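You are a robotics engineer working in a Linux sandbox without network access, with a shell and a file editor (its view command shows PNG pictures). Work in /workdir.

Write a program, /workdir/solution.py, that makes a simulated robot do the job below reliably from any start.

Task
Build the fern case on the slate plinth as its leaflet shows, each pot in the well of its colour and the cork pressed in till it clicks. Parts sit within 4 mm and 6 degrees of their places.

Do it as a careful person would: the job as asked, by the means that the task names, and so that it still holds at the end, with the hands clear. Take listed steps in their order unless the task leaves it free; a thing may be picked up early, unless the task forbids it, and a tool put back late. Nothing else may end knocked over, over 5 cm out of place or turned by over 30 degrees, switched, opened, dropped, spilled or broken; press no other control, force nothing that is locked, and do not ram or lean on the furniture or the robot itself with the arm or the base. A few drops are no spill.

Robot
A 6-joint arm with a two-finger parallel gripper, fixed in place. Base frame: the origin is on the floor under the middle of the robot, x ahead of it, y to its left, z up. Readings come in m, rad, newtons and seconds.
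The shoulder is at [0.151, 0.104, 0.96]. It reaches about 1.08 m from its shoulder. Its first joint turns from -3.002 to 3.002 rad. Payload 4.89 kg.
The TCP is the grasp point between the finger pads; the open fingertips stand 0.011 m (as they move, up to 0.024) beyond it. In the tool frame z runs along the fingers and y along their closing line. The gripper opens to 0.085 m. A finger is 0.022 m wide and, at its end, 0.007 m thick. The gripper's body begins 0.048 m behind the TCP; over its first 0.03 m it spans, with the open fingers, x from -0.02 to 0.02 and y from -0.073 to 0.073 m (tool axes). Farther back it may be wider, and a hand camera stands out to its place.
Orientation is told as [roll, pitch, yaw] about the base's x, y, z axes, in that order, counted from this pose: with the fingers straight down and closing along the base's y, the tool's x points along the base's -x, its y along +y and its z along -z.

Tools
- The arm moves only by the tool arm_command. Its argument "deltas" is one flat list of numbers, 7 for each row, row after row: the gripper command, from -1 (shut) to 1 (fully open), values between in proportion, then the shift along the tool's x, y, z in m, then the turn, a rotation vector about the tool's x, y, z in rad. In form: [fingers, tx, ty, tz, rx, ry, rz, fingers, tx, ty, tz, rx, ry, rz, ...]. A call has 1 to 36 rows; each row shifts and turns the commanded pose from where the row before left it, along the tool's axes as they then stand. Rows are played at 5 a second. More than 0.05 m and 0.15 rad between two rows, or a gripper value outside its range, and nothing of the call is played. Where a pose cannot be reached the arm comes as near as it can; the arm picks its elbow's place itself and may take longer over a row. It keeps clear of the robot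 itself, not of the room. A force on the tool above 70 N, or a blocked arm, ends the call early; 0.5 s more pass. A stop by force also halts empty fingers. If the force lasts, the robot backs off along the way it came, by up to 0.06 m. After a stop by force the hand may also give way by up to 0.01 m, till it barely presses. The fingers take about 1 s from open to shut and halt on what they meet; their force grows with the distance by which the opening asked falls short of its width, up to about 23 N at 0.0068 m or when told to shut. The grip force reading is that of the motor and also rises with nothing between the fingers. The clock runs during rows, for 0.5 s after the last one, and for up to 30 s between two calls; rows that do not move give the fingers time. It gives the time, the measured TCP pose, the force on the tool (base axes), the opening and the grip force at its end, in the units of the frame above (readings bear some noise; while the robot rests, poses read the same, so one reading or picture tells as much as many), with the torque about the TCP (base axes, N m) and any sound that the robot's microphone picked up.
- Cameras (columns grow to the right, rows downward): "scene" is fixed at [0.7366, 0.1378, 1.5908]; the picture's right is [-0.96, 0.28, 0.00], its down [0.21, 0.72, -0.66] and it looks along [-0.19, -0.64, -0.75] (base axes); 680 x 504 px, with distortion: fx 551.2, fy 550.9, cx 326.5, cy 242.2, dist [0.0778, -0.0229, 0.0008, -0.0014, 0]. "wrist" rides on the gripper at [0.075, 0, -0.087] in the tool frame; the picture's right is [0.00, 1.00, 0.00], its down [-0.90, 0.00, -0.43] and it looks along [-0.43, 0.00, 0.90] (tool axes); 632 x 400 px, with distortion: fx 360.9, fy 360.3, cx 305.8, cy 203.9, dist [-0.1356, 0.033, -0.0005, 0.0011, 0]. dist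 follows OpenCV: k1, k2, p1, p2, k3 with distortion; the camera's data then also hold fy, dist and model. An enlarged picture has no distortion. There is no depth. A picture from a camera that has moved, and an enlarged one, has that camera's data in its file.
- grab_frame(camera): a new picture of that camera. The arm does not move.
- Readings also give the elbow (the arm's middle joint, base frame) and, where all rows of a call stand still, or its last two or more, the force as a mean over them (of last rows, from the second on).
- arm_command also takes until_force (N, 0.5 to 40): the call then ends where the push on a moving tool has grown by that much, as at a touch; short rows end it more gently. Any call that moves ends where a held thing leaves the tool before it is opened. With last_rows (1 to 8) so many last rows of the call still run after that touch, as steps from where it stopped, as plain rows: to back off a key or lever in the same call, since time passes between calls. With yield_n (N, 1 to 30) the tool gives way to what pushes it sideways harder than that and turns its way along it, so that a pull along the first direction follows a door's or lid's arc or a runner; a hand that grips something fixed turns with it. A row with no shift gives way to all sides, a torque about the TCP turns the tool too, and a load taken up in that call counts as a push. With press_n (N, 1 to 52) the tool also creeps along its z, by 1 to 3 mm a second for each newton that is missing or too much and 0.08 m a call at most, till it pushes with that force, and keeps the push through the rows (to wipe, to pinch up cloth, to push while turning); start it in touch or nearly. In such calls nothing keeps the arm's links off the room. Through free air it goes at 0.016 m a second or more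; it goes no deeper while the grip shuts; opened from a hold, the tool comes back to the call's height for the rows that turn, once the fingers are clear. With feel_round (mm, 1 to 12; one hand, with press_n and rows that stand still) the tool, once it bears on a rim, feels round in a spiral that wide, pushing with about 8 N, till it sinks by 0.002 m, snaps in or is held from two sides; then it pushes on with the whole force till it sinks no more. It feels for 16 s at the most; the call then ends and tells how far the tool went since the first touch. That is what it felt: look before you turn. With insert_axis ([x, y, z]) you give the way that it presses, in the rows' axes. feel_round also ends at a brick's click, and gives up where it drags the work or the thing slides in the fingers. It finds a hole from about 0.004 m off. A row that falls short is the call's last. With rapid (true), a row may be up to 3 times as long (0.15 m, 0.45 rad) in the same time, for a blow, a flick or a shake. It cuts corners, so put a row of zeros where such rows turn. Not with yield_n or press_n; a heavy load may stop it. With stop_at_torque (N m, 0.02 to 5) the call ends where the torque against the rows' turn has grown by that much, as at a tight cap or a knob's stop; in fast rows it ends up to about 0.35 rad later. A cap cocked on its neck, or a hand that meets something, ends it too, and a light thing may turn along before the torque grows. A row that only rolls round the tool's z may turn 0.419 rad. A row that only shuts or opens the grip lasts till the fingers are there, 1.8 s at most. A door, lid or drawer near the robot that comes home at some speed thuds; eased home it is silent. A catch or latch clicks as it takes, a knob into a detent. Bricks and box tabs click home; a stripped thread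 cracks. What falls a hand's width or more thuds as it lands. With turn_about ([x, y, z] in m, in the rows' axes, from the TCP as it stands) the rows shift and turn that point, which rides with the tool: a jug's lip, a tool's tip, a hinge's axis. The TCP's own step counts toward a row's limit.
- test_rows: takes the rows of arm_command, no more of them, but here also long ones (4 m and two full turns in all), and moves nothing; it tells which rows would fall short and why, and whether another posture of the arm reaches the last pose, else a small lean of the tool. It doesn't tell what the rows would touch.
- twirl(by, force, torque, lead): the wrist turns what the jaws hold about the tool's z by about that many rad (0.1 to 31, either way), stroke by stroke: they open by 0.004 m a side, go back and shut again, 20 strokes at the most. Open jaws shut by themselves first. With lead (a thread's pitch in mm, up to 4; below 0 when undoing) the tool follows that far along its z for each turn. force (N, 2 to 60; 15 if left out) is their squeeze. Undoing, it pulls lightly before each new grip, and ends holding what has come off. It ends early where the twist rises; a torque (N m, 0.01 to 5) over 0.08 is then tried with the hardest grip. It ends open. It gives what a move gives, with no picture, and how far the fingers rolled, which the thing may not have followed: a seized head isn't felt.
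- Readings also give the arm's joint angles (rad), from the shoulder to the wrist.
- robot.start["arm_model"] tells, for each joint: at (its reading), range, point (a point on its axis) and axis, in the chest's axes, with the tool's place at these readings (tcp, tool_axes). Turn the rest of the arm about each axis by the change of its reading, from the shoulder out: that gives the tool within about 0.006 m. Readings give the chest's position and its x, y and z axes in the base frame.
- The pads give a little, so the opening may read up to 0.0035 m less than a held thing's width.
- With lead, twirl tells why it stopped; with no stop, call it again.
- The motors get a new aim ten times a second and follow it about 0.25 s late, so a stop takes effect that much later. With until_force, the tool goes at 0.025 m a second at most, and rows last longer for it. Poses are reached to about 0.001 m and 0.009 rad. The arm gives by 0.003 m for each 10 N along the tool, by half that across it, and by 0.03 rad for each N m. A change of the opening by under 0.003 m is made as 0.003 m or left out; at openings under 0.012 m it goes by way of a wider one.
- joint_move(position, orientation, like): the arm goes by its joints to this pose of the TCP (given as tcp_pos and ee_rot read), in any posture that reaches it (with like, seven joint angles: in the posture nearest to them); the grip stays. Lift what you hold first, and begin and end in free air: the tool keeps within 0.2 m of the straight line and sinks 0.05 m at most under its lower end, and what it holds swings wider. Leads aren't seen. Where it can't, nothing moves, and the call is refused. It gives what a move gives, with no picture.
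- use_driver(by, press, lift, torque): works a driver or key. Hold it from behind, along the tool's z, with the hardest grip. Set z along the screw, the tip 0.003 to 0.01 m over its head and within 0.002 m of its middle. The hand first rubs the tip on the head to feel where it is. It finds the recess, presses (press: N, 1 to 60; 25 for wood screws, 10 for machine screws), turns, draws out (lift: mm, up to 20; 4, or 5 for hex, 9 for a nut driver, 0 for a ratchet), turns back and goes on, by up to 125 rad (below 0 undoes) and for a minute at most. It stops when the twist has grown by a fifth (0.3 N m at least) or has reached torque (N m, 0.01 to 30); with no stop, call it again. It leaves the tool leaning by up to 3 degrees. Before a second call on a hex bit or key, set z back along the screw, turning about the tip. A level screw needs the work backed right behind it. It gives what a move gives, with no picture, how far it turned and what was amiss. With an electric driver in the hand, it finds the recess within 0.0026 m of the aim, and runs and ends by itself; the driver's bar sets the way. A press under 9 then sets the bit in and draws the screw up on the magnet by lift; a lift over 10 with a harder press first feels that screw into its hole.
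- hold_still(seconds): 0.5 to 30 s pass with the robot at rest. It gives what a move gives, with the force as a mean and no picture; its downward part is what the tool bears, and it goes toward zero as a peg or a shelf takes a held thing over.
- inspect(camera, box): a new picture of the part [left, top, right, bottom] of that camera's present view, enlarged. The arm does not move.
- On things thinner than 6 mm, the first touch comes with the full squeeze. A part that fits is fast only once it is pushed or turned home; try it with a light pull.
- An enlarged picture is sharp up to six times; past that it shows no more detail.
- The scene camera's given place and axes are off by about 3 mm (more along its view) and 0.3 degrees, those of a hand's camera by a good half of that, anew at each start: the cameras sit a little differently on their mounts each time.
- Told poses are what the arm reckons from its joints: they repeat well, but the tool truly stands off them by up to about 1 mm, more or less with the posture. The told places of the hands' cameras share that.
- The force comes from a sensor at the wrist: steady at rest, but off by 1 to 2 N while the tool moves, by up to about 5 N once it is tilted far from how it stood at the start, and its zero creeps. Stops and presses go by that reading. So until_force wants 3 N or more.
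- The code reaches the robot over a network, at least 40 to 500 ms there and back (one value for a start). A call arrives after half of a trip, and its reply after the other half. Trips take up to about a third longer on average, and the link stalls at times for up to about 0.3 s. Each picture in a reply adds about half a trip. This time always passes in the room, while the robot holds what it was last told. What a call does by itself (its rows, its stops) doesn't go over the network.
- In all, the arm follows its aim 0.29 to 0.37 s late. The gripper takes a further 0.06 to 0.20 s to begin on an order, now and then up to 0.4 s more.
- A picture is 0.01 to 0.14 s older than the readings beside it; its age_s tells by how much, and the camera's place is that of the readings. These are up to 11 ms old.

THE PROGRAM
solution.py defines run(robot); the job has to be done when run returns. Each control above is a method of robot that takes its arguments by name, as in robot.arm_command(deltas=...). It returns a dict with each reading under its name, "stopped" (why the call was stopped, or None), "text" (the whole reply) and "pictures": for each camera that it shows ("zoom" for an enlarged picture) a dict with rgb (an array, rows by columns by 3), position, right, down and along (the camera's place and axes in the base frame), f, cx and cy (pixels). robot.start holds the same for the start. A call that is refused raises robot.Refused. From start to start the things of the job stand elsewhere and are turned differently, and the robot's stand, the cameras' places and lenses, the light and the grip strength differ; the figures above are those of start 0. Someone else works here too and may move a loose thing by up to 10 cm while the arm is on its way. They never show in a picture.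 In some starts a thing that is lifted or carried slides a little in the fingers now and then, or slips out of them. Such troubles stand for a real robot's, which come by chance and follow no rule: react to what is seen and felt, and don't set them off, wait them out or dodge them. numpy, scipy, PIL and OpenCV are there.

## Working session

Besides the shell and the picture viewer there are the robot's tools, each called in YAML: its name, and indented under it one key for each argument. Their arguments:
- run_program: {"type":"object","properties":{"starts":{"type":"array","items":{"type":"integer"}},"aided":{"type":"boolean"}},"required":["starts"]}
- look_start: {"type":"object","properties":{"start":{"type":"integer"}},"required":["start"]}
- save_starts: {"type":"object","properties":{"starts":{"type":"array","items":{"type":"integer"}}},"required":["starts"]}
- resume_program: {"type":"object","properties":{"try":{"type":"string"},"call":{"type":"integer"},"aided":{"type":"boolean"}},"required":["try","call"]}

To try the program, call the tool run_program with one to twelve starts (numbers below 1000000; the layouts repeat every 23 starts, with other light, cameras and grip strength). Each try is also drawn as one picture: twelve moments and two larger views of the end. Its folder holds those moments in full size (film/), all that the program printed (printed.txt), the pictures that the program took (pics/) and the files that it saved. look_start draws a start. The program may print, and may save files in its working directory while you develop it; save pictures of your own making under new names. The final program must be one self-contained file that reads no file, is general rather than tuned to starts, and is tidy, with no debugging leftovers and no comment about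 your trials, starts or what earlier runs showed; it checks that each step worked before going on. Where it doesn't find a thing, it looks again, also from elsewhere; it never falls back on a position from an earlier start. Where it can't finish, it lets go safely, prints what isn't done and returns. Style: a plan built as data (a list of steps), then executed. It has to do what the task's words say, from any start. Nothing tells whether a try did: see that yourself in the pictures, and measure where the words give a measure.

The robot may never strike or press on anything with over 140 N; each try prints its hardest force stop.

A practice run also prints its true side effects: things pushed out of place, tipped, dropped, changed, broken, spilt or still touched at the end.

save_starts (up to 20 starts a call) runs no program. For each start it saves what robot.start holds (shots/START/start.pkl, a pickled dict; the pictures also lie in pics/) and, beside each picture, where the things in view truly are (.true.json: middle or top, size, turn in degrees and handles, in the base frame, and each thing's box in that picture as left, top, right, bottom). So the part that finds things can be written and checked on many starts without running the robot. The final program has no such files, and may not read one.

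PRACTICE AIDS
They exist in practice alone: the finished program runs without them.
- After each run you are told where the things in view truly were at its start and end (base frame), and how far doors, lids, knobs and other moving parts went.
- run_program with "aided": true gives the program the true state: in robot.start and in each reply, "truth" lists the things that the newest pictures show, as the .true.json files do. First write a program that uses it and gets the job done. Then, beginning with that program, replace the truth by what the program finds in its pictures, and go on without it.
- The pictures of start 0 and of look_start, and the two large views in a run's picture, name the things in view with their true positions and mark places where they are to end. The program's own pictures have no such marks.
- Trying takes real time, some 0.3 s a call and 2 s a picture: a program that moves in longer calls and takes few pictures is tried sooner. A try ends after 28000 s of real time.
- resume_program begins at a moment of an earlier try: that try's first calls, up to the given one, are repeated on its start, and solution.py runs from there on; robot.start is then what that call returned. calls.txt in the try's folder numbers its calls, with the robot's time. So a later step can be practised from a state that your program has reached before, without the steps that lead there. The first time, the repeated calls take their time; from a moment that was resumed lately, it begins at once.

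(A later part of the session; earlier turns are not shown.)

```bash
cd /workdir && cat parts/f_plan.py parts/g_job.py
```

```text
# ------------------------------------------------------------------- parts and the plan

@dataclass(eq=False)
class Kind:
    """A sort of part and the way to handle it; measures are millimetres."""
    name: str
    shape: Shape
    width: float                 # between the pads
    floor: float                 # the lowest height on the part that the pads may reach
    bite: float                  # from the fingertips to the middle of the hold
    turns: int                   # how many evenly spaced ways the fingers can close on it
    entry: float                 # how far it travels inside its seat
    tolerance: tuple             # how well it has to be lined up along its x and y
    offsets: tuple = (0,)        # of the hold from the part's axis, along the closing line
    stand: Shape = None          # the piece of a holder or rack that it waits in


FERN = Kind("fern pot", TALL_POT, 37, 27, 9, 24, WELL_DEPTH, (0.7, 0.7))
NERVE_PLANT = Kind("nerve plant pot", TALL_POT, 37, 27, 9, 24, WELL_DEPTH, (0.7, 0.7))
MOSS = Kind("moss pot", LOW_POT, 37, 27, 9, 24, WELL_DEPTH, (0.7, 0.7))
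CORNER_POST = Kind("corner post", POST, 18, POST_TOP - 30, 15, 4, TENON, (0.45, 0.45), stand=POST_STAND)
CLEAR_PANE = Kind("pane", PANE, 3, PANE_TOP - 32, 16, 2, POST_BODY, (0.8, 0.3), stand=PANE_STAND)
OAK_FRAME = Kind("oak frame", FRAME, 23.2, 2.5, 7, 4, PIN, (0.7, 0.7), offsets=(-59.4, 59.4))
GLAZED_ROOF = Kind("roof", ROOF, 30, ROOF_TOP - 16.5, 8, 24, SPIGOT, (0.7, 0.7))
VENT_CORK = Kind("cork", CORK, 26, SHANK + 2.5, 7, 24, SHANK, (0.45, 0.45))


@dataclass(eq=False)
class Step:
    """One part to put in its seat, a pose in the plinth's frame; its front faces -y."""
    label: str
    kind: Kind
    seat: np.ndarray
    clicks: bool = False


def seat(x, y, z, quarters=0):
    return pose(x * MM, y * MM, (PLINTH_TOP + z) * MM, quarters * QUARTER)


def make_plan(wells):
    """The leaflet's steps in their order; wells gives each pot's well."""
    eaves = POST_BODY + FRAME_THICKNESS - SPIGOT
    return [
        Step("fern pot", FERN, seat(*wells[FERN], -WELL_DEPTH)),
        Step("nerve plant pot", NERVE_PLANT, seat(*wells[NERVE_PLANT], -WELL_DEPTH)),
        Step("moss pot", MOSS, seat(*wells[MOSS], -WELL_DEPTH)),
        Step("front left post", CORNER_POST, seat(-60, -60, -TENON, 0)),
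        Step("front right post", CORNER_POST, seat(60, -60, -TENON, 1)),
        Step("back right post", CORNER_POST, seat(60, 60, -TENON, 2)),
        Step("back left post", CORNER_POST, seat(-60, 60, -TENON, 3)),
        Step("back pane", CLEAR_PANE, seat(0, 60, 0, 0)),
        Step("left pane", CLEAR_PANE, seat(-60, 0, 0, 1)),
        Step("front pane", CLEAR_PANE, seat(0, -60, 0, 0)),
        Step("right pane", CLEAR_PANE, seat(60, 0, 0, 1)),
        Step("oak frame", OAK_FRAME, seat(0, 0, POST_BODY)),
        Step("roof", GLAZED_ROOF, seat(0, 0, eaves)),
        Step("cork", VENT_CORK, seat(0, 0, eaves + ROOF_TOP - SHANK), clicks=True),
    ]


# ------------------------------------------------------------- the room and the grips in it

FINGER_GAP = 6 * MM
LEAST_CLEARANCE, AMPLE_CLEARANCE = 1.5 * MM, 12 * MM
LEANS = [lean * DEG for lean in sorted(range(-45, 46, 5), key=abs)]


@dataclass(eq=False)
class Thing:
    shape: Shape
    place: np.ndarray
    kind: Kind = None
    step: Step = None

    @property
    def cloud(self):
        return apply(self.place, self.shape.cloud)

    @property
    def middle(self):
        return apply(self.place, self.shape.middle)


class Room:
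    """What is known to stand on the table, and the walls behind its edges."""

    def __init__(self, table):
        self.table = table
        self.things, self.walls = [], []
        self.plinth = None

    def waiting(self, kind=None):
        return [thing for thing in self.things if thing.kind and not thing.step and kind in (None, thing.kind)]

    def case(self):
        return [self.plinth, *(thing for thing in self.things if thing.step)]

    def others(self, *left_out):
        return [thing for thing in self.things if thing not in left_out]

    def hiders(self, *left_out):
        return bodies_of((thing.shape, thing.place) for thing in self.others(*left_out))

    def highest(self, *left_out):
        return max(thing.cloud[:, 2].max() for thing in self.others(*left_out) if thing.shape is not LEAFLET)

    def clearance(self, bodies, cloud):
        """How near some solids come to a cloud of points, the table and the walls."""
        least = AMPLE_CLEARANCE
        for solid, place in bodies:
            corners = apply(place, solid.corners)
            near = np.all((cloud > corners.min(axis=0) - least) & (cloud < corners.max(axis=0) + least), axis=1)
            least = min(solid.distance(apply(inverse(place), cloud[near])).min(initial=least),
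                        *(offset - (corners @ normal).max() for normal, offset in self.walls), least)
            if min(least, corners[:, 2].min() - self.table) < LEAST_CLEARANCE:
                return 0.0
        return least


@dataclass(frozen=True)
class Grip:
    """A way to hold a part. The hand leans about its closing line, so the pads stay upright."""
    kind: Kind
    azimuth: float
    offset: float
    lean: float

    @property
    def hold(self):
        """The upright frame in the middle of the hold, in the part's frame."""
        height = self.kind.floor + 11 * abs(math.sin(self.lean)) + self.kind.bite * math.cos(self.lean)
        return pose(yaw=self.azimuth) @ pose(0, self.offset * MM, height * MM)

    @property
    def tool(self):
        back = self.kind.bite * MM - fingertip(self.kind.width * MM)
        return self.hold @ twist(turn=(0, self.lean, 0)) @ FINGERS_DOWN @ pose(z=back)

    @property
    def opening(self):
        return self.kind.width * MM + 2 * FINGER_GAP


@dataclass
class Move:
    """A part's way from where it stands to a goal; cost tells how awkward that is."""
    thing: Thing
    grip: Grip
    goal: np.ndarray
    cost: float


class Planner:
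    """Chooses grips that the arm can reach, clear of all other things, at both ends of a move."""

    def __init__(self, room, linkage):
        self.room, self.linkage = room, linkage

    def awkwardness(self, tool, opening, rise, cloud):
        """The cost of a pose that the tool has to leave by rising; infinite where it can't be had."""
        linkage = self.linkage
        slack, roll = linkage.slack(tool), abs(linkage.roll(tool))
        if slack < REACH_MARGIN or roll > ROLL_LIMIT:
            return math.inf
        clearance = AMPLE_CLEARANCE
        for height in (0, 60 * MM, 120 * MM):
            there = raised(tool, height)
            there = linkage.within_reach(there, there[:3, 3])
            fingers = [(solid, there) for solid in finger_solids(round(opening / MM))]
            clearance = min(clearance, self.room.clearance(fingers + linkage.bodies(there), cloud))
            if clearance < LEAST_CLEARANCE:
                return math.inf
        strain = max(0.0, 1 - (linkage.slack(raised(tool, rise)) - REACH_MARGIN) / (30 * MM))
        return 0.1 * roll ** 2 + 4 * (1 - clearance / AMPLE_CLEARANCE) ** 2 + 2 * strain ** 2

    def move(self, thing, goal, entry, scenery=None):
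        """The best move of a thing to a goal or to a pose just like it; None if there is none."""
        kind, period, best = thing.kind, thing.shape.period, None
        cloud = np.vstack([other.cloud for other in scenery or self.room.others(thing)])
        azimuths = np.arange(kind.turns) * 2 * math.pi / kind.turns
        for lean, offset in itertools.product(LEANS, kind.offsets):
            base = abs(lean) / (12 * DEG)
            if best and base >= best.cost:
                break
            grips = [Grip(kind, azimuth, offset, lean) for azimuth in azimuths]
            if not self.fits_in_hand(grips[0]):
                continue
            picks = [self.awkwardness(thing.place @ grip.tool, grip.opening, 25 * MM, cloud) for grip in grips]
            if min(picks) == math.inf:
                continue
            puts = [self.awkwardness(goal @ grip.tool, grip.opening, entry, cloud) for grip in grips]
            for (grip, pick), (like, put) in itertools.product(zip(grips, picks), zip(grips, puts)):
                turn, cost = like.azimuth - grip.azimuth, base + pick + put
                if (not period or abs(wrap(turn, period)) < 1e-6) and cost < (best.cost if best else math.inf):
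                    best = Move(thing, grip, goal @ pose(yaw=turn), cost)
        return best

    @staticmethod
    def fits_in_hand(grip):
        points = apply(inverse(grip.tool), grip.kind.shape.cloud)
        return all(solid.distance(points).min() > 4 * MM for solid in HAND_BODY)


# ------------------------------------------------------------------------------ the job

ATTEMPTS = 5
TRUSTED = 0.42
HEADROOM = 30 * MM
LOOK_HEIGHT = 70 * MM
TOUCH = 6.0
IN_FINGERS = np.array([2 * MM, 0.7 * MM, 2 * MM, 0.012, 0.04, 0.012])


class Builder:
    def __init__(self, robot):
        self.arm = Arm(robot)
        self.linkage = self.arm.linkage
        self.cameras = Cameras(self.arm)
        self.room = self.planner = None
        self.move = None       # the move whose part is in the fingers
        self.held = None       # that part's pose in the tool's frame

    # --- getting about

    def carried(self):
        """An upright frame at the lowest end of the hand or of what it holds, in the tool's frame."""
        if self.move is None:
            return pose(z=24 * MM) @ FINGERS_DOWN
        return self.held

    def reachable(self, tool):
        return self.linkage.within_reach(tool, (tool @ self.carried())[:3, 3])

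    def upright_path(self, tool, start, end, spacing=30 * MM):
        heights = np.linspace(start, end, math.ceil(abs(end - start) / spacing) + 1)[1:]
        return [self.reachable(raised(tool, height)) for height in heights]

    def go(self, poses, **options):
        """Moves through free air."""
        stopped = self.arm.follow(poses, **options)
        self.track()
        if stopped:
            raise Setback(f"the arm was {stopped}")

    def track(self):
        if self.move:
            self.move.thing.place = self.arm.tool @ self.held

    def travel(self, target):
        """Rises above all things on the table, crosses over and comes down to the target."""
        carried, start = self.carried(), self.arm.tool
        level = self.room.highest(self.move and self.move.thing) + HEADROOM
        rise, fall = (max(0.0, level - (tool @ carried)[2, 3]) for tool in (start, target))
        ends = raised(start, rise), raised(target, fall)
        distance, angle = gap(*ends)
        turn = abs(self.linkage.roll(start) - self.linkage.roll(target))
        shares = np.linspace(0, 1, math.ceil(max(distance / 0.035, max(angle, turn) / 0.12)) + 1)[1:]
        crossing = [self.reachable(tool) for tool in self.linkage.swing(*ends, carried, shares)]
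        self.go(self.upright_path(start, 0, rise) + crossing + self.upright_path(target, fall, 0))

    def lower(self, target, force=TOUCH, spacing=4 * MM):
        """Goes straight down to the target or till it touches; tells how far above it ended."""
        height = self.arm.tool[2, 3] - self.reachable(target)[2, 3]
        self.arm.follow(self.upright_path(target, height, 0, spacing), pause=0, until_force=force)
        self.track()
        return self.arm.tool[2, 3] - self.reachable(target)[2, 3]

    def viewpoint(self, point, distance, yaw, pitch=0.0):
        """The pose of the tool whose camera faces a point."""
        tool = pose(yaw=yaw) @ twist(turn=(0, pitch, 0)) @ FINGERS_DOWN
        tool = shifted(tool, point - apply(tool @ self.cameras.mount, (0, 0, distance)))
        return self.linkage.within_reach(tool, point)

    # --- measuring

    def calibrate(self):
        """Measures the plinth from five sides, which also shows how both cameras truly sit."""
        room, cameras = self.room, self.cameras
        plinth = room.plinth
        top = apply(plinth.place, (0, 0, PLINTH_TOP * MM))
        bearing, views = self.linkage.bearing(top), []
        for turn, pitch, distance in ((1.9, 0, 0.3), (0, 0.4, 0.3), (0, -0.35, 0.34), (0, 0, 0.3), (-1.9, 0, 0.3)):
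            self.travel(self.viewpoint(top, distance, bearing + turn, pitch))
            views.append(cameras.look("wrist", plinth.cloud))
        plinth.place = cameras.calibrate_wrist(views, plinth.place, room.hiders(plinth))
        room.table = plinth.place[2, 3]
        for thing in room.others(plinth):
            thing.place = raised(thing.place, room.table - self.rough_table)
        view = cameras.look("scene", plinth.cloud)
        for spread, pivot in (((6 * MM, 6 * MM, 0, 0, 0, 0.005), plinth.place),
                              ((3 * MM, 3 * MM, 5 * MM, 0.005, 0.005, 0.005), None)):
            found = fit([(PLINTH, plinth.place)], [view], spread, view.place if pivot is None else pivot,
                        room.hiders(plinth))
            cameras.scene = view.place = inverse(found.motion) @ view.place

    def measure_waiting(self, thing):
        """Measures a part where it waits; tells whether it is there."""
        view = self.cameras.look("wrist", shifted_cloud(thing, 10 * MM))
        spread = (3 * MM, 3 * MM, 0, 0, 0, 0.05 * bool(thing.shape.period))
        found = fit([(thing.shape, thing.place)], [view], spread, thing.place, self.room.hiders(thing))
        if found.support >= TRUSTED:
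            thing.place = found.motion @ thing.place
        return found.support >= TRUSTED

    def look_at(self, thing):
        """Both cameras' views of a part at the case, with the case measured anew in each."""
        room = self.room
        case = [member for member in room.case() if member is not thing]
        points = np.vstack([thing.cloud, *(member.cloud for member in case)])
        points = points[np.linalg.norm(points - thing.place[:3, 3], axis=1) < 0.11]
        wrist, scene = (self.cameras.look(camera, points) for camera in ("wrist", "scene"))
        self.track()
        for view in wrist, scene:
            found = fit([(member.shape, member.place) for member in case], [view], (MM, MM, 0, 0, 0, 0.004),
                        room.plinth.place, room.hiders(*case))
            if found.support < TRUSTED:
                continue
            if view is wrist:
                for member in case:
                    member.place = found.motion @ member.place
            else:
                scene.place = inverse(found.motion) @ scene.place
        return [wrist, scene]

    def measure_held(self):
        """Measures how the part sits in the fingers."""
        thing, grip = self.move.thing, self.move.grip
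        views = self.look_at(thing)
        spread = IN_FINGERS * [1, 1, 1, 1, 1, 3 if grip.kind.turns > 4 and thing.shape.period else 1]
        fits = [fit([(thing.shape, thing.place)], views, spread * doubt, thing.place @ grip.hold,
                    self.room.hiders(thing)) for doubt in (1, 4)]
        found = fits[1] if fits[1].support > fits[0].support + 0.05 else fits[0]
        if found.support < TRUSTED:
            raise Setback("it can't be made out in the fingers")
        self.held = inverse(self.arm.tool) @ found.motion @ thing.place
        self.track()

    def measure_seated(self, thing, goal):
        """Measures a part that should be in its seat; tells how far off and how askew it is."""
        seat_on_plinth = inverse(self.room.plinth.place) @ goal
        views = self.look_at(thing)
        found = fit([(thing.shape, thing.place)], views, (MM, MM, 2 * MM, 0.015, 0.015, 0.015),
                    thing.place @ twist(thing.shape.middle), self.room.hiders(thing))
        if found.support < TRUSTED:
            raise Setback("it isn't seen in its seat")
        thing.place = found.motion @ thing.place
        middle = twist(thing.shape.middle)
        return gap(thing.place @ middle, self.room.plinth.place @ seat_on_plinth @ middle)

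    # --- one step

    def choose(self, step):
        goal = self.room.plinth.place @ step.seat
        moves = [self.planner.move(thing, goal, step.kind.entry * MM) for thing in self.room.waiting(step.kind)]
        if not any(moves):
            raise Setback("no grip is free and within reach")
        return min(filter(None, moves), key=lambda move: move.cost)

    def pick(self, move):
        arm, thing, grip = self.arm, move.thing, move.grip
        arm.fingers(grip.opening)
        self.travel(raised(thing.place @ grip.tool, LOOK_HEIGHT))
        if not self.measure_waiting(thing):
            raise Setback("it isn't where it was")
        tool = thing.place @ grip.tool
        above = (thing.shape.high[2] - thing.kind.floor * MM) + 6 * MM
        self.go(self.upright_path(tool, LOOK_HEIGHT + 10 * MM, above, 15 * MM))
        if self.lower(tool, spacing=5 * MM) > 2 * MM:
            self.go(self.upright_path(arm.tool, 0, LOOK_HEIGHT))
            raise Setback("the fingers met something on their way down")
        arm.fingers(0)
        if abs(arm.opening - (thing.kind.width - 1) * MM) > 2 * MM:
            width = arm.opening
            arm.fingers(max(grip.opening, width + 2 * FINGER_GAP))
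            raise Setback(f"the fingers closed to {width / MM:.1f} mm")
        self.move, self.held = move, inverse(arm.tool) @ thing.place
        self.go(self.upright_path(arm.tool, 0, 30 * MM, 10 * MM), pause=0)

    def aim(self, goal, height=0.0):
        """The pose of the tool that holds the part at a height over a goal."""
        return raised(goal, height) @ inverse(self.held)

    def line_up(self, seat_on_plinth, height):
        """Brings the part over its seat, till the pictures show it there."""
        thing, kind = self.move.thing, self.move.thing.kind
        foot = thing.shape.cloud[thing.shape.cloud[:, 2] < 8 * MM]
        for _ in range(7):
            self.arm.settle(self.reachable(self.aim(self.room.plinth.place @ seat_on_plinth, height)))
            self.track()
            self.measure_held()
            off = apply(inverse(self.room.plinth.place @ seat_on_plinth) @ thing.place, foot) - foot
            self.off = off
            if np.all(np.abs(off[:, :2]) < np.array(kind.tolerance) * MM):
                return

    def insert(self, move):
        kind, plinth = move.thing.kind, self.room.plinth
        seat_on_plinth, entry = inverse(plinth.place) @ move.goal, kind.entry * MM
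        self.travel(self.aim(move.goal, entry + 25 * MM))
        self.measure_held()
        for _ in range(4):
            self.line_up(seat_on_plinth, entry + 3 * MM)
            move.goal = plinth.place @ seat_on_plinth
            if self.lower(self.aim(move.goal, -3 * MM)) < 5 * MM:
                return
            self.go(self.upright_path(self.aim(move.goal), move.thing.place[2, 3] - move.goal[2, 3], entry + 10 * MM, 10 * MM))
            self.measure_held()
        raise Setback("it doesn't go into its seat")

    def press(self, move):
        self.lower(self.aim(move.goal, -15 * MM), force=25, spacing=2 * MM)

    def release(self):
        self.arm.fingers(self.move.grip.opening)
        self.move = None
        self.go(self.upright_path(self.arm.tool, 0, LOOK_HEIGHT, 18 * MM))

    def carry_out(self, step):
        move = self.choose(step)
        self.pick(move)
        self.insert(move)
        if step.clicks:
            self.press(move)
        self.release()
        distance, angle = self.measure_seated(move.thing, move.goal)
        if distance > 2.5 * MM or angle > 4 * DEG:
            raise Setback(f"it sits {distance / MM:.1f} mm and {angle / DEG:.1f} degrees off")
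        move.thing.step = step


def shifted_cloud(thing, margin):
    low, high = thing.shape.low - margin, thing.shape.high + margin
    return apply(thing.place, list(itertools.product(*zip(low, high))))
```

```bash
cd /workdir && cat solution.py hooks.py dv.py fv.py mont.py; cat tmp/t6.py; ls runs/008*; cat runs/008*/log.txt | tail -70
```

```text
import sys, glob, pickle
for _f in sorted(glob.glob('/workdir/parts/[a-z]_*.py'))+['/workdir/hooks.py']: exec(compile(open(_f).read(),_f,'exec'))
traced(Builder,'carry_out'); traced(Builder,'pick'); traced(Builder,'insert'); traced(Builder,'release')
traced(Builder,'choose',lambda s,m,*a:'az %.0f lean %.0f off %.0f cost %.1f'%(m.grip.azimuth/DEG,m.grip.lean/DEG,m.grip.offset,m.cost))
traced(Builder,'measure_held',lambda s,r:'grip %s goal %s'%(show(inverse(s.move.grip.hold)@s.move.grip.tool@s.held@s.move.grip.hold),show(inverse(s.move.goal)@s.move.thing.place)))
traced(Builder,'line_up',lambda s,r,*a:np.abs(s.off).max(0).round(5)*1e3)
traced(Builder,'lower',lambda s,r,*a:round(r*1e3,1))
traced(Builder,'measure_seated',lambda s,r,t,g:'%s %.1f mm %.1f deg'%(show(inverse(g)@t.place),r[0]*1e3,r[1]/DEG))
KN={'fern pot':FERN,'nerve plant pot':NERVE_PLANT,'moss pot':MOSS,'corner post':CORNER_POST,'clear pane':CLEAR_PANE,'oak frame':OAK_FRAME,'glazed roof':GLAZED_ROOF,'vent cork':VENT_CORK}
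def run(robot):
    robot=Spy(robot); b=Builder(robot); room=b.room=Room(.74); b.rough_table=.74; b.planner=Planner(room,b.linkage)
    for t in robot.start['truth']:
        P=pose(*t['centre'][:2],t['foot_top_z'][0]+(.0005 if 'post' in t['name'] else 0),t['yaw']*DEG)
        if t['name']=='slate plinth': room.plinth=Thing(PLINTH,P); room.things.append(room.plinth)
        elif t['name'] in KN:
            k=KN[t['name']]; room.things.append(Thing(k.shape,P,k))
            if k.stand: room.things.append(Thing(k.stand,pose(*t['centre'][:2],.74,t['yaw']*DEG)))
    print([len(room.waiting(k)) for k in KN.values()])
    b.calibrate()
    for step in make_plan({FERN:WELLS[1],NERVE_PLANT:WELLS[2],MOSS:WELLS[0]}):
        for k in range(2):
            try: b.carry_out(step); print('ok',step.label); break
            except Setback as e:
                print(step.label,e); log('SETBACK',e)
                if b.move: return
                b.cameras.look('scene')
                for t in robot.last_truth:
                    if KN.get(t['name']) is step.kind and len(room.waiting(step.kind))==1: room.waiting(step.kind)[0].place=pose(*t['centre'][:2],room.table+t['foot_top_z'][0]-.74,t['yaw']*DEG)
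        else: return
# dev only: logging wrappers, executed after the parts
import os
LOG=open('log.txt','w')
def log(*a): print(*a,file=LOG,flush=True)
def show(T): return '(%.2f %.2f %.2f | %.2f %.2f %.2f)'%(*(T[:3,3]*1000),*np.degrees(turn_of(T)))
SN={id(v):k for k,v in list(globals().items()) if isinstance(v,Shape)}
def overlay(view,items,hiders=(),scale=1.5):
    im=cv2.resize(view.image[:,:,::-1].astype(np.uint8),None,fx=scale,fy=scale,interpolation=cv2.INTER_CUBIC)
    for shape,place in items:
        t=Trace(view,shape,place,[*hiders,*bodies_of((s,p) for s,p in items if p is not place)])
        if not len(t.points): continue
        for u in (t.pixels(inverse(view.place)@place)+.5)*scale-.5: cv2.circle(im,(int(round(u[0]*8)),int(round(u[1]*8))),8,(0,255,0),-1,cv2.LINE_AA,3)
    return im
_fit=fit; NF=[0]; CALL=[0]
def fit(items,views,spread,pivot,hiders=()):
    f=_fit(items,views,spread,pivot,hiders); NF[0]+=1; who=sys._getframe(1).f_code.co_name
    if who=='<listcomp>': who=sys._getframe(2).f_code.co_name
    log('   fit%03d %s %s x%d v%s %s sup %.2f n %d'%(NF[0],who,SN.get(id(items[-1][0])),len(items),[getattr(v,'n',0) for v in views],show(inverse(pivot)@f.motion@pivot),f.support,f.count))
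    pickle.dump(dict(items=[(SN.get(id(s)),p) for s,p in items],views=[(getattr(v,'n',0),getattr(v,'cam',''),v.place,[(s.corners,p) for s,p in v.hiders]) for v in views],spread=spread,pivot=pivot,hiders=[(s.corners,p) for s,p in hiders],motion=f.motion,tag=NF[0]),FITS); FITS.flush()
    return f
FITS=open('fits.pkl','wb')
_look=Cameras.look
def look(self,camera,points=None):
    v=_look(self,camera,points); v.n=CALL[0]; v.cam=camera; return v
Cameras.look=look
class Spy:
    def __init__(s,robot): s._r=robot; s.start=robot.start; s.Refused=robot.Refused; s.truth={}; s.note(robot.start)
    def note(s,r):
        if 'truth' in r: s.last_truth=r['truth']
    def __getattr__(s,name):
        f=getattr(s._r,name)
        def g(**k):
            r=f(**k); CALL[0]+=1; s.note(r)
            if name not in('inspect','grab_frame'):
                extra={x:r[x] for x in r if x not in ('stopped','text','t','tcp_pos','ee_rot','force','ft_torque','grip_width','grip_force','joint angles','elbow',"joints allow a turn about the tool's z of",'chest position','chest axes','truth','pictures','mean force')}
                log(' c%d %s n%d %s t%.0f p%s r%s F%s T%s w%.4f %s %s'%(CALL[0],name[:3],len(k.get('deltas',[]))//7,{a:b for a,b in k.items() if a!='deltas'} or '',r['t'],r['tcp_pos'],r['ee_rot'],r['force'],r['ft_torque'],r['grip_width'],(r['stopped'] or '')[:110],extra or ''))
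            return r
        return g
def traced(cls,name,after=None):
    f=getattr(cls,name)
    def g(self,*a,**k):
        log('>',name,*[getattr(x,'label','') for x in a])
        r=f(self,*a,**k)
        if after: log('  =',name,after(self,r,*a))
        return r
    setattr(cls,name,g)
# dev helpers on top of the parts
import glob, json, pickle, time, sys
for _f in sorted(glob.glob('/workdir/parts/[a-z]_*.py')): exec(compile(open(_f).read(),_f,'exec'))
from mont import mont
def loadpic(path):
    p=json.load(open(path+'.json')); p['rgb']=cv2.imread(path+'.png')[:,:,::-1].copy(); return p
def told(p): return frame_of(p['position'],[p['right'],p['down'],p['along']])
NOM=frame_of([0.075,0,-0.087],[[0,1,0],[-0.9028,0,-0.43],[-0.43,0,0.9028]])
def overlay(view,items,scale=2,crop=False,hiders=()):
    im=cv2.resize(view.image[:,:,::-1].astype(np.uint8),None,fx=scale,fy=scale,interpolation=cv2.INTER_CUBIC); allp=[]
    for k,(shape,place) in enumerate(items):
        t=Trace(view,shape,place,hiders)
        if not len(t.points): continue
        px=(t.pixels(inverse(view.place)@place)+.5)*scale-.5; allp.append(px)
        for u in px: cv2.circle(im,(int(round(u[0]*8)),int(round(u[1]*8))),8,[(0,255,0),(255,0,255),(255,255,0)][k%3],-1,cv2.LINE_AA,3)
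    if crop and allp:
        px=np.vstack(allp); lo=np.maximum(px.min(0)-25,0).astype(int); hi=(px.max(0)+25).astype(int); im=im[lo[1]:hi[1],lo[0]:hi[0]]
    return im
def show(T): return '(%.1f %.1f %.1f | yaw %.2f tilt %.2f)'%(*(T[:3,3]*1000),math.degrees(yaw_of(T)),math.degrees(tilt_of(T)))
# usage: fv.py run tag...   -> tmp/f.png ; also importable helpers
exec(open('/workdir/dv.py').read())
def readfits(run):
    out={}
    with open(glob.glob(f'/workdir/runs/{run}*/fits.pkl')[0],'rb') as f:
        while True:
            try: d=pickle.load(f); out[d['tag']]=d
            except EOFError: return out
@functools.lru_cache(None)
def picmap(run):
    folder=glob.glob(f'/workdir/runs/{run}*/')[0]
    calls=[int(l.split()[0]) for l in open(folder+'calls.txt') if 'inspect' in l or 'grab_frame' in l]
    files=sorted((f for f in glob.glob(folder+'pics/*.png') if '/000_' not in f),key=lambda f:int(f.split('/')[-1].split('_')[0]))
    return dict(zip(calls,files))
def picof(run,n): return loadpic(picmap(run)[n][:-4])
def rebuild(run,d):
    S=lambda hs:[(Solid(c/MM),p) for c,p in hs]
    vs=[]
    for n,cam,place,hid in d['views']:
        v=View(picof(run,n),place,S(hid)); v.cam=cam; vs.append(v)
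    return [(globals()[s],p) for s,p in d['items']],vs,S(d['hiders'])
def draw(items,v,hid,scale=1):
    return overlay(v,items,scale,False,hid)
if __name__=='__main__':
    run=sys.argv[1]; F=readfits(run); ims=[]
    for t in sys.argv[2:]:
        d=F[int(t)]; items,vs,hid=rebuild(run,d)
        for v in vs:
            its=[(s,d['motion']@p) for s,p in items]
            im=cv2.resize(v.image[:,:,::-1].astype(np.uint8),None,fx=1,fy=1)
            for s,p in its:
                tr=Trace(v,s,p,[*hid,*bodies_of((a,b) for a,b in its if b is not p)])
                if len(tr.points):
                    for u in tr.pixels(inverse(v.place)@p): cv2.circle(im,(int(round(u[0]*8)),int(round(u[1]*8))),8,(0,255,0),-1,cv2.LINE_AA,3)
            cv2.putText(im,t,(4,16),0,0.6,(0,255,255),2); ims.append(im)
    mont('/workdir/tmp/f.png',ims,min(len(ims),2 if len(ims)==4 else 3))
import sys, cv2, numpy as np
def mont(out, files, cols=3, scale=1.0, label=True):
    ims=[cv2.imread(f) if isinstance(f,str) else f for f in files]
    if scale!=1: ims=[cv2.resize(i,None,fx=scale,fy=scale,interpolation=cv2.INTER_AREA if scale<1 else cv2.INTER_CUBIC) for i in ims]
    h=max(i.shape[0] for i in ims); w=max(i.shape[1] for i in ims)
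    rows=(len(ims)+cols-1)//cols
    M=np.zeros((rows*h,cols*w,3),np.uint8)
    for k,i in enumerate(ims):
        r,c=divmod(k,cols); M[r*h:r*h+i.shape[0],c*w:c*w+i.shape[1]]=i
        if label and isinstance(files[k],str): cv2.putText(M,files[k].split('/')[-1][:-4],(c*w+4,r*h+14),0,0.5,(0,255,255),1)
    cv2.imwrite(out,M)
if __name__=='__main__':
    mont(sys.argv[1], sys.argv[4:], int(sys.argv[2]), float(sys.argv[3]))
import sys; sys.argv=['x']; __name__='m'
exec(open('/workdir/fv.py').read())
F=readfits('008')
ref=None
for t in (101,105,109,113,117,121,125,129):
    d=F[t]; items,vs,hid=rebuild('008',d); tool=vs[0].hiders[0][1]
    if ref is None: ref=inverse(tool)@d['motion']@items[0][1]; piv=inverse(items[0][1])@d['pivot']
    T=tool@ref; out=[]
    for sel in ([0,1],[0],[1]):
        f=fit([(POST,T)],[vs[i] for i in sel],(2*MM,.3*MM,2*MM,.003,.03,.003),T@piv,hid); e=inverse(T@piv)@f.motion@T@piv
        out.append('%s %s %.2f'%((e[:3,3]*1e3).round(1),np.degrees(turn_of(e)).round(1),f.support))
    print(t,*out,sep=' | ')
calls.txt
film
film.png
fits.pkl
log.txt
pics
printed.txt
solution.py
   fit186 measure_held POST x1 v[196, 197] (-0.00 0.05 4.01 | -0.05 0.52 0.08) sup 0.69 n 79
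  = measure_held grip (6.64 0.10 22.82 | 1.27 15.36 3.77) goal (1.59 -0.03 16.04 | -0.32 -0.38 0.06)
 c198 arm n5  t286 p[0.6024, -0.428, 0.8654] r[-0.019, -0.269, -0.37] F[1.6, 1.1, 20.1] T[0.13, 0.01, -0.02] w0.0181  
> measure_held
   fit187 look_at POST x6 v[199] (-0.91 -1.68 0.00 | 0.00 0.00 -0.00) sup 0.17 n 191
   fit188 look_at POST x6 v[200] (1.07 -2.81 0.00 | 0.00 0.00 -0.32) sup 0.22 n 391
   fit189 measure_held POST x1 v[199, 200] (0.23 0.07 0.85 | -0.21 -0.12 0.15) sup 0.60 n 72
   fit190 measure_held POST x1 v[199, 200] (0.26 0.15 6.68 | -0.25 -0.10 0.37) sup 0.66 n 76
  = measure_held grip (8.66 0.18 29.20 | 1.07 15.24 4.17) goal (1.84 0.12 18.46 | 0.16 -0.60 0.56)
 c201 arm n5  t289 p[0.6028, -0.4265, 0.8586] r[-0.012, -0.263, -0.386] F[0.8, 0.6, 18.3] T[0.02, -0.04, -0.02] w0.0181  
> measure_held
   fit191 look_at POST x6 v[202] (-0.88 -1.88 0.00 | 0.00 0.00 0.06) sup 0.14 n 182
   fit192 look_at POST x6 v[203] (1.21 -2.78 0.00 | 0.00 0.00 -0.31) sup 0.22 n 389
   fit193 measure_held POST x1 v[202, 203] (0.10 0.12 2.52 | -0.25 -0.09 0.07) sup 0.63 n 64
   fit194 measure_held POST x1 v[202, 203] (0.20 0.37 4.21 | -0.43 0.01 0.09) sup 0.66 n 69
  = measure_held grip (9.41 0.28 31.61 | 0.83 15.15 4.27) goal (0.17 -0.13 14.42 | -0.12 -0.30 -0.12)
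  = line_up [ 0.44  0.48 14.46]
> lower 
 c204 arm n7 {'until_force': 6.0} t292 p[0.6022, -0.4269, 0.8537] r[-0.007, -0.256, -0.386] F[0.2, -0.4, -0.7] T[0.05, 0.02, 0.0] w0.0181 stopped in row 3: the force on the tool changed by as much as was asked; the commanded pose now lies on the ro 
  = lower 20.9
 c205 arm n3  t294 p[0.6024, -0.4268, 0.8635] r[-0.007, -0.256, -0.386] F[0.3, 0.0, -0.9] T[-0.02, 0.03, -0.02] w0.0181  
> measure_held
   fit195 look_at POST x6 v[206] (-0.88 -1.50 0.00 | 0.00 0.00 0.00) sup 0.17 n 191
   fit196 look_at POST x6 v[207] (1.03 -2.81 0.00 | 0.00 0.00 -0.32) sup 0.22 n 395
   fit197 measure_held POST x1 v[206, 207] (0.59 0.09 -1.96 | 0.00 0.57 0.08) sup 0.43 n 75
   fit198 measure_held POST x1 v[206, 207] (0.63 0.55 9.74 | -0.38 0.62 0.41) sup 0.66 n 86
  = measure_held grip (12.53 0.83 40.86 | 0.48 15.74 4.73) goal (-0.05 -1.54 28.32 | -1.01 -0.55 0.31)
> line_up  
 c208 arm n5  t297 p[0.6025, -0.4267, 0.8525] r[0.012, -0.279, -0.389] F[0.4, 4.4, 9.8] T[0.23, 0.03, -0.01] w0.0181  
> measure_held
   fit199 look_at POST x6 v[209] (-0.94 -2.33 0.00 | 0.00 0.00 0.02) sup 0.14 n 163
   fit200 look_at POST x6 v[210] (1.11 -2.80 0.00 | 0.00 0.00 -0.31) sup 0.22 n 391
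   fit201 measure_held POST x1 v[209, 210] (-0.26 -0.14 0.23 | 0.19 0.08 -0.04) sup 0.62 n 66
   fit202 measure_held POST x1 v[209, 210] (0.32 -0.40 0.51 | 0.34 0.43 -0.24) sup 0.61 n 66
  = measure_held grip (12.35 0.68 41.15 | 0.66 15.84 4.67) goal (-1.53 -0.00 18.37 | 0.19 0.58 0.35)
 c211 arm n5  t300 p[0.6032, -0.4271, 0.8523] r[0.007, -0.279, -0.398] F[-1.1, 7.7, 19.6] T[0.47, 0.0, -0.01] w0.0181  
> measure_held
   fit203 look_at POST x6 v[212] (-1.08 -2.12 0.00 | 0.00 0.00 0.01) sup 0.14 n 165
   fit204 look_at POST x6 v[213] (1.04 -2.81 0.00 | 0.00 0.00 -0.31) sup 0.22 n 390
   fit205 measure_held POST x1 v[212, 213] (0.66 -0.11 0.41 | 0.11 0.34 -0.09) sup 0.62 n 66
   fit206 measure_held POST x1 v[212, 213] (0.70 -0.39 0.44 | 0.28 0.38 -0.37) sup 0.62 n 66
  = measure_held grip (13.11 0.62 41.36 | 0.74 16.18 4.57) goal (-1.22 0.62 18.88 | -0.15 0.48 -0.33)
 c214 arm n5  t303 p[0.6035, -0.4272, 0.8511] r[0.0, -0.288, -0.388] F[0.7, 8.7, 30.3] T[0.58, -0.03, 0.0] w0.0181  
> measure_held
   fit207 look_at POST x6 v[215] (-0.19 -0.10 0.00 | 0.00 0.00 -0.02) sup 0.09 n 184
   fit208 look_at POST x6 v[216] (1.11 -2.79 0.00 | 0.00 0.00 -0.31) sup 0.22 n 396
   fit209 measure_held POST x1 v[215, 216] (0.09 -0.08 0.00 | 0.09 0.34 -0.04) sup 0.61 n 66
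   fit210 measure_held POST x1 v[215, 216] (0.06 -0.18 -0.03 | 0.15 0.34 -0.26) sup 0.62 n 66
  = measure_held grip (13.20 0.55 41.34 | 0.82 16.52 4.52) goal (-0.52 0.82 18.27 | -0.00 0.10 0.15)
 c217 arm n5  t306 p[0.603, -0.4278, 0.8506] r[0.002, -0.293, -0.391] F[2.4, 9.6, 39.6] T[0.67, -0.09, 0.0] w0.0181  
> measure_held
   fit211 look_at POST x6 v[218] (-0.19 0.09 0.00 | 0.00 0.00 -0.03) sup 0.09 n 181
   fit212 look_at POST x6 v[219] (0.67 -2.89 0.00 | 0.00 0.00 -0.31) sup 0.21 n 391
   fit213 measure_held POST x1 v[218, 219] (-0.19 0.15 -0.88 | -0.08 -0.42 -0.10) sup 0.60 n 68
   fit214 measure_held POST x1 v[218, 219] (-0.25 0.18 -1.17 | -0.12 -0.44 -0.35) sup 0.61 n 68
  = measure_held grip (12.75 0.68 40.54 | 0.74 16.10 4.43) goal (0.06 0.80 18.97 | 0.77 0.13 -0.14)
 c220 arm n5  t309 p[0.6036, -0.4283, 0.8505] r[-0.001, -0.286, -0.386] F[-0.4, 10.4, 55.1] T[0.69, -0.02, -0.02] w0.0181  
> measure_held
   fit215 look_at POST x6 v[221] (-0.06 -0.12 0.00 | 0.00 0.00 -0.05) sup 0.10 n 180
   fit216 look_at POST x6 v[222] (1.03 -2.82 0.00 | 0.00 0.00 -0.31) sup 0.21 n 398
   fit217 measure_held POST x1 v[221, 222] (-0.51 -0.10 -4.00 | -0.21 -1.27 -0.08) sup 0.56 n 89
   fit218 measure_held POST x1 v[221, 222] (-0.86 0.12 -4.28 | -0.45 -1.41 -1.69) sup 0.56 n 77
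  = measure_held grip (11.18 0.55 36.73 | 0.57 14.81 4.38) goal (0.39 0.86 20.18 | 1.56 -0.28 0.05)
 c223 arm n5  t312 p[0.6069, -0.4302, 0.8508] r[-0.01, -0.248, -0.398] F[-1.2, 1.4, 5.9] T[0.2, 0.2, -0.01] w0.0181 stopped in row 5: the force on the tool passed its limit at 76 N (the readings are from after the stop); the c 
> measure_held
   fit219 look_at POST x6 v[224] (-0.64 -0.96 0.00 | 0.00 0.00 0.09) sup 0.13 n 172
   fit220 look_at POST x6 v[225] (1.10 -2.80 0.00 | 0.00 0.00 -0.31) sup 0.23 n 378
   fit221 measure_held POST x1 v[224, 225] (-0.86 0.44 0.96 | 0.86 -2.82 -0.15) sup 0.26 n 77
   fit222 measure_held POST x1 v[224, 225] (-10.04 -0.56 -19.05 | 3.01 -4.30 0.50) sup 0.27 n 120
SETBACK it can't be made out in the fingers
```

```bash
cd /workdir && grep -n "carry_out" runs/008*/log.txt; awk '/carry_out back right post/{f=1} f' runs/008*/log.txt | cut -c1-170 | head -90
```

```text
15:> carry_out fern pot
56:> carry_out nerve plant pot
97:> carry_out moss pot
138:> carry_out front left post
221:> carry_out front right post
269:> carry_out back right post
> carry_out back right post
> choose back right post
  = choose az 90 lean 0 off 0 cost 0.0
> pick 
 c123 arm n1  t198 p[0.7171, -0.4583, 0.9477] r[-0.005, 0.0, -0.295] F[0.3, -0.2, -1.2] T[0.03, 0.04, 0.02] w0.0305  
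 c124 arm n11  t201 p[0.6199, -0.2469, 0.9432] r[-0.005, 0.004, -1.014] F[0.3, 0.0, 0.1] T[0.01, 0.04, 0.01] w0.0305  
   fit098 measure_waiting POST x1 v[125] (-1.22 0.92 0.00 | 0.00 0.00 -0.01) sup 0.79 n 96
 c126 arm n4  t204 p[0.6197, -0.2484, 0.9193] r[0.0, -0.002, -1.012] F[0.3, 0.1, -0.4] T[-0.02, 0.05, -0.01] w0.0305  
> lower 
 c127 arm n10 {'until_force': 6.0} t206 p[0.6211, -0.247, 0.8725] r[0.007, 0.003, -1.012] F[0.6, 0.3, -0.3] T[-0.04, 0.09, 0.01] w0.0305  
  = lower 0.2
 c128 arm n1  t208 p[0.6209, -0.247, 0.8725] r[0.005, 0.004, -1.013] F[0.0, -0.1, -0.7] T[-0.06, 0.1, 0.02] w0.0181  
 c129 arm n3  t209 p[0.6208, -0.2468, 0.9027] r[0.007, 0.003, -1.012] F[0.3, 0.4, -0.8] T[-0.07, 0.04, 0.0] w0.0181  
> insert 
 c130 arm n19  t214 p[0.6023, -0.4219, 0.9189] r[0.003, 0.005, -0.311] F[0.4, -0.1, -0.6] T[0.0, 0.06, 0.01] w0.0181  
> measure_held
   fit099 look_at POST x6 v[131] (-0.14 -0.04 0.00 | 0.00 0.00 -0.09) sup 0.87 n 205
   fit100 look_at POST x6 v[132] (0.03 -0.13 0.00 | 0.00 0.00 0.01) sup 0.83 n 499
   fit101 measure_held POST x1 v[131, 132] (-0.29 0.45 0.80 | -0.07 -0.07 0.05) sup 0.79 n 119
   fit102 measure_held POST x1 v[131, 132] (0.15 0.53 0.06 | 0.09 0.05 2.03) sup 0.77 n 123
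  = measure_held grip (-0.34 0.01 0.59 | -0.35 -0.30 0.08) goal (-0.42 -1.26 42.92 | -0.03 -0.14 -0.19)
> line_up  
 c133 arm n5  t217 p[0.6034, -0.4223, 0.8961] r[0.003, 0.007, -0.311] F[0.5, 0.0, -0.8] T[0.01, 0.06, 0.02] w0.0181  
> measure_held
   fit103 look_at POST x6 v[134] (-0.01 -0.40 0.00 | 0.00 0.00 -0.00) sup 0.86 n 181
   fit104 look_at POST x6 v[135] (-0.01 0.26 0.00 | 0.00 0.00 0.00) sup 0.81 n 458
   fit105 measure_held POST x1 v[134, 135] (-0.08 0.03 -0.02 | 0.04 0.21 0.22) sup 0.73 n 141
   fit106 measure_held POST x1 v[134, 135] (-0.00 0.09 -0.13 | 0.07 0.17 1.07) sup 0.74 n 144
  = measure_held grip (-0.42 0.03 0.56 | -0.31 -0.09 0.30) goal (-0.23 0.03 20.10 | -0.23 -0.11 0.04)
 c136 arm n5  t220 p[0.603, -0.4234, 0.8968] r[0.003, -0.003, -0.311] F[0.5, 0.4, -0.8] T[-0.06, 0.08, 0.02] w0.0181  
> measure_held
   fit107 look_at POST x6 v[137] (-0.14 0.19 0.00 | 0.00 0.00 0.05) sup 0.85 n 191
   fit108 look_at POST x6 v[138] (0.13 0.02 0.00 | 0.00 0.00 -0.06) sup 0.81 n 465
   fit109 measure_held POST x1 v[137, 138] (-0.80 0.02 0.70 | -0.07 0.32 0.00) sup 0.63 n 138
   fit110 measure_held POST x1 v[137, 138] (-0.82 0.11 0.78 | 0.08 -0.01 2.22) sup 0.65 n 144
  = measure_held grip (-1.22 0.06 1.26 | -0.38 0.23 0.30) goal (1.12 -0.65 21.54 | -0.05 -0.19 0.05)
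 c139 arm n5  t224 p[0.6046, -0.4227, 0.8957] r[0.012, -0.002, -0.312] F[0.3, 0.3, 0.0] T[-0.05, 0.05, 0.0] w0.0181  
> measure_held
   fit111 look_at POST x6 v[140] (0.09 0.10 0.00 | 0.00 0.00 -0.03) sup 0.85 n 187
   fit112 look_at POST x6 v[141] (-0.13 -0.28 0.00 | 0.00 0.00 -0.06) sup 0.78 n 438
   fit113 measure_held POST x1 v[140, 141] (-3.74 -0.12 3.79 | -0.40 -0.31 1.10) sup 0.56 n 152
   fit114 measure_held POST x1 v[140, 141] (2.10 -0.09 -2.82 | 0.12 1.51 -0.06) sup 0.51 n 140
  = measure_held grip (-4.95 -0.06 5.07 | -0.78 -0.07 1.41) goal (-0.26 -2.82 23.86 | 0.20 -0.11 1.10)
 c142 arm n5  t227 p[0.6078, -0.4244, 0.8947] r[0.014, 0.005, -0.334] F[0.6, 1.5, 5.1] T[0.09, 0.09, 0.02] w0.0181  
> measure_held
   fit115 look_at POST x6 v[143] (0.06 0.24 0.00 | 0.00 0.00 0.02) sup 0.83 n 189
   fit116 look_at POST x6 v[144] (0.47 -1.02 0.00 | 0.00 0.00 -0.11) sup 0.56 n 437
   fit117 measure_held POST x1 v[143, 144] (4.33 0.06 -4.20 | 0.72 -0.40 -0.35) sup 0.50 n 144
   fit118 measure_held POST x1 v[143, 144] (4.25 -0.01 -4.66 | 0.72 1.32 -0.60) sup 0.49 n 128
  = measure_held grip (-0.62 0.05 0.87 | -0.06 -0.47 1.06) goal (-1.29 5.12 18.82 | 0.24 0.72 -0.44)
 c145 arm n5  t230 p[0.6037, -0.4238, 0.8929] r[0.002, 0.004, -0.33] F[1.0, 0.7, -0.6] T[-0.11, 0.16, 0.01] w0.0181  
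> measure_held
   fit119 look_at POST x6 v[146] (-1.11 -0.51 0.00 | 0.00 0.00 -0.04) sup 0.62 n 171
   fit120 look_at POST x6 v[147] (-0.71 -2.72 0.00 | 0.00 0.00 -0.31) sup 0.42 n 421
   fit121 measure_held POST x1 v[146, 147] (0.55 -0.09 -0.76 | 0.04 0.60 -0.43) sup 0.47 n 116
   fit122 measure_held POST x1 v[146, 147] (0.62 -0.12 -0.82 | -0.02 0.63 -1.10) sup 0.48 n 116
  = measure_held grip (-0.05 -0.03 0.11 | -0.03 0.13 0.62) goal (1.06 0.20 16.37 | -0.36 0.07 -0.71)
 c148 arm n5  t233 p[0.6033, -0.4244, 0.8937] r[0.002, 0.003, -0.321] F[0.4, 0.1, -0.6] T[0.01, 0.05, 0.01] w0.0181  
> measure_held
   fit123 look_at POST x6 v[149] (-0.39 -0.79 0.00 | 0.00 0.00 -0.11) sup 0.40 n 170
   fit124 look_at POST x6 v[150] (-0.64 -2.69 0.00 | 0.00 0.00 -0.30) sup 0.42 n 423
   fit125 measure_held POST x1 v[149, 150] (0.08 -0.01 -0.03 | -0.00 -0.03 -0.26) sup 0.48 n 116
   fit126 measure_held POST x1 v[149, 150] (0.06 -0.03 0.03 | -0.03 -0.05 -0.68) sup 0.48 n 115
  = measure_held grip (0.03 -0.04 0.08 | -0.03 0.10 0.36) goal (1.84 0.35 16.88 | -0.29 0.03 -0.45)
 c151 arm n5  t236 p[0.604, -0.4247, 0.8936] r[0.002, -0.002, -0.313] F[-0.2, 0.4, 0.3] T[0.04, 0.12, 0.01] w0.0181  
> measure_held
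   fit127 look_at POST x6 v[152] (-0.51 -1.30 0.00 | 0.00 0.00 -0.08) sup 0.41 n 173
   fit128 look_at POST x6 v[153] (-0.58 -2.67 0.00 | 0.00 0.00 -0.30) sup 0.42 n 419
   fit129 measure_held POST x1 v[152, 153] (0.05 -0.00 -0.04 | 0.02 0.14 -0.15) sup 0.76 n 124
   fit130 measure_held POST x1 v[152, 153] (0.05 -0.01 -0.04 | 0.02 0.14 -0.25) sup 0.76 n 124
  = measure_held grip (0.08 -0.05 0.04 | -0.01 0.24 0.21) goal (1.68 1.98 17.00 | -0.07 0.09 -0.09)
  = line_up [ 0.48  0.54 16.91]
> lower 
 c154 arm n6 {'until_force': 6.0} t239 p[0.6035, -0.4242, 0.8773] r[0.002, -0.011, -0.311] F[1.0, 1.5, -0.1] T[0.11, 0.02, 0.02] w0.0181 stopped in row 6: the force on th
  = lower 7.0
 c155 arm n4  t241 p[0.6031, -0.4255, 0.9006] r[-0.007, -0.002, -0.311] F[0.7, -0.2, -1.0] T[0.02, 0.08, -0.01] w0.0181  
> measure_held
   fit131 look_at POST x6 v[156] (-0.38 -1.13 0.00 | 0.00 0.00 -0.06) sup 0.42 n 183
   fit132 look_at POST x6 v[157] (-0.69 -2.71 0.00 | 0.00 0.00 -0.30) sup 0.42 n 430
   fit133 measure_held POST x1 v[156, 157] (0.15 -0.09 0.20 | 0.54 0.91 -0.25) sup 0.70 n 130
   fit134 measure_held POST x1 v[156, 157] (0.17 0.30 0.16 | 0.24 0.91 -0.13) sup 0.71 n 130
  = measure_held grip (0.23 -0.14 0.24 | 0.53 1.14 -0.05) goal (0.34 -1.97 23.85 | -1.04 0.11 -0.22)
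> line_up  
 c158 arm n5  t244 p[0.6033, -0.4244, 0.8939] r[-0.007, -0.019, -0.307] F[0.7, 0.1, -0.4] T[-0.01, 0.09, 0.01] w0.0181  
> measure_held
   fit135 look_at POST x6 v[159] (-0.50 -1.49 0.00 | 0.00 0.00 -0.07) sup 0.41 n 180
   fit136 look_at POST x6 v[160] (-0.69 -2.71 0.00 | 0.00 0.00 -0.30) sup 0.43 n 418
   fit137 measure_held POST x1 v[159, 160] (0.10 -0.04 -0.14 | -0.01 0.15 -0.16) sup 0.46 n 107
   fit138 measure_held POST x1 v[159, 160] (0.22 0.42 -0.30 | -0.36 0.19 0.10) sup 0.49 n 109
  = measure_held grip (0.33 -0.18 0.09 | 0.51 1.29 -0.21) goal (-0.52 -0.16 17.08 | -0.18 0.14 -0.18)
```

```bash
cd /workdir && python3 fv.py 008 105 109 125 && ls runs/008*/pics | tail -5; cat runs/008*/pics/$(ls runs/008*/pics | grep json | tail -1)
```

```text
256_zoom.png
258_zoom.json
258_zoom.png
259_zoom.json
259_zoom.png
{"position": [0.7366, 0.1378, 1.5908], "right": [-0.9586, 0.2849, 0.0], "down": [0.2128, 0.7161, -0.6648], "along": [-0.1894, -0.6373, -0.747], "f": 2764.2, "cx": 557.1, "cy": 46.7, "age_s": 0.043}
```

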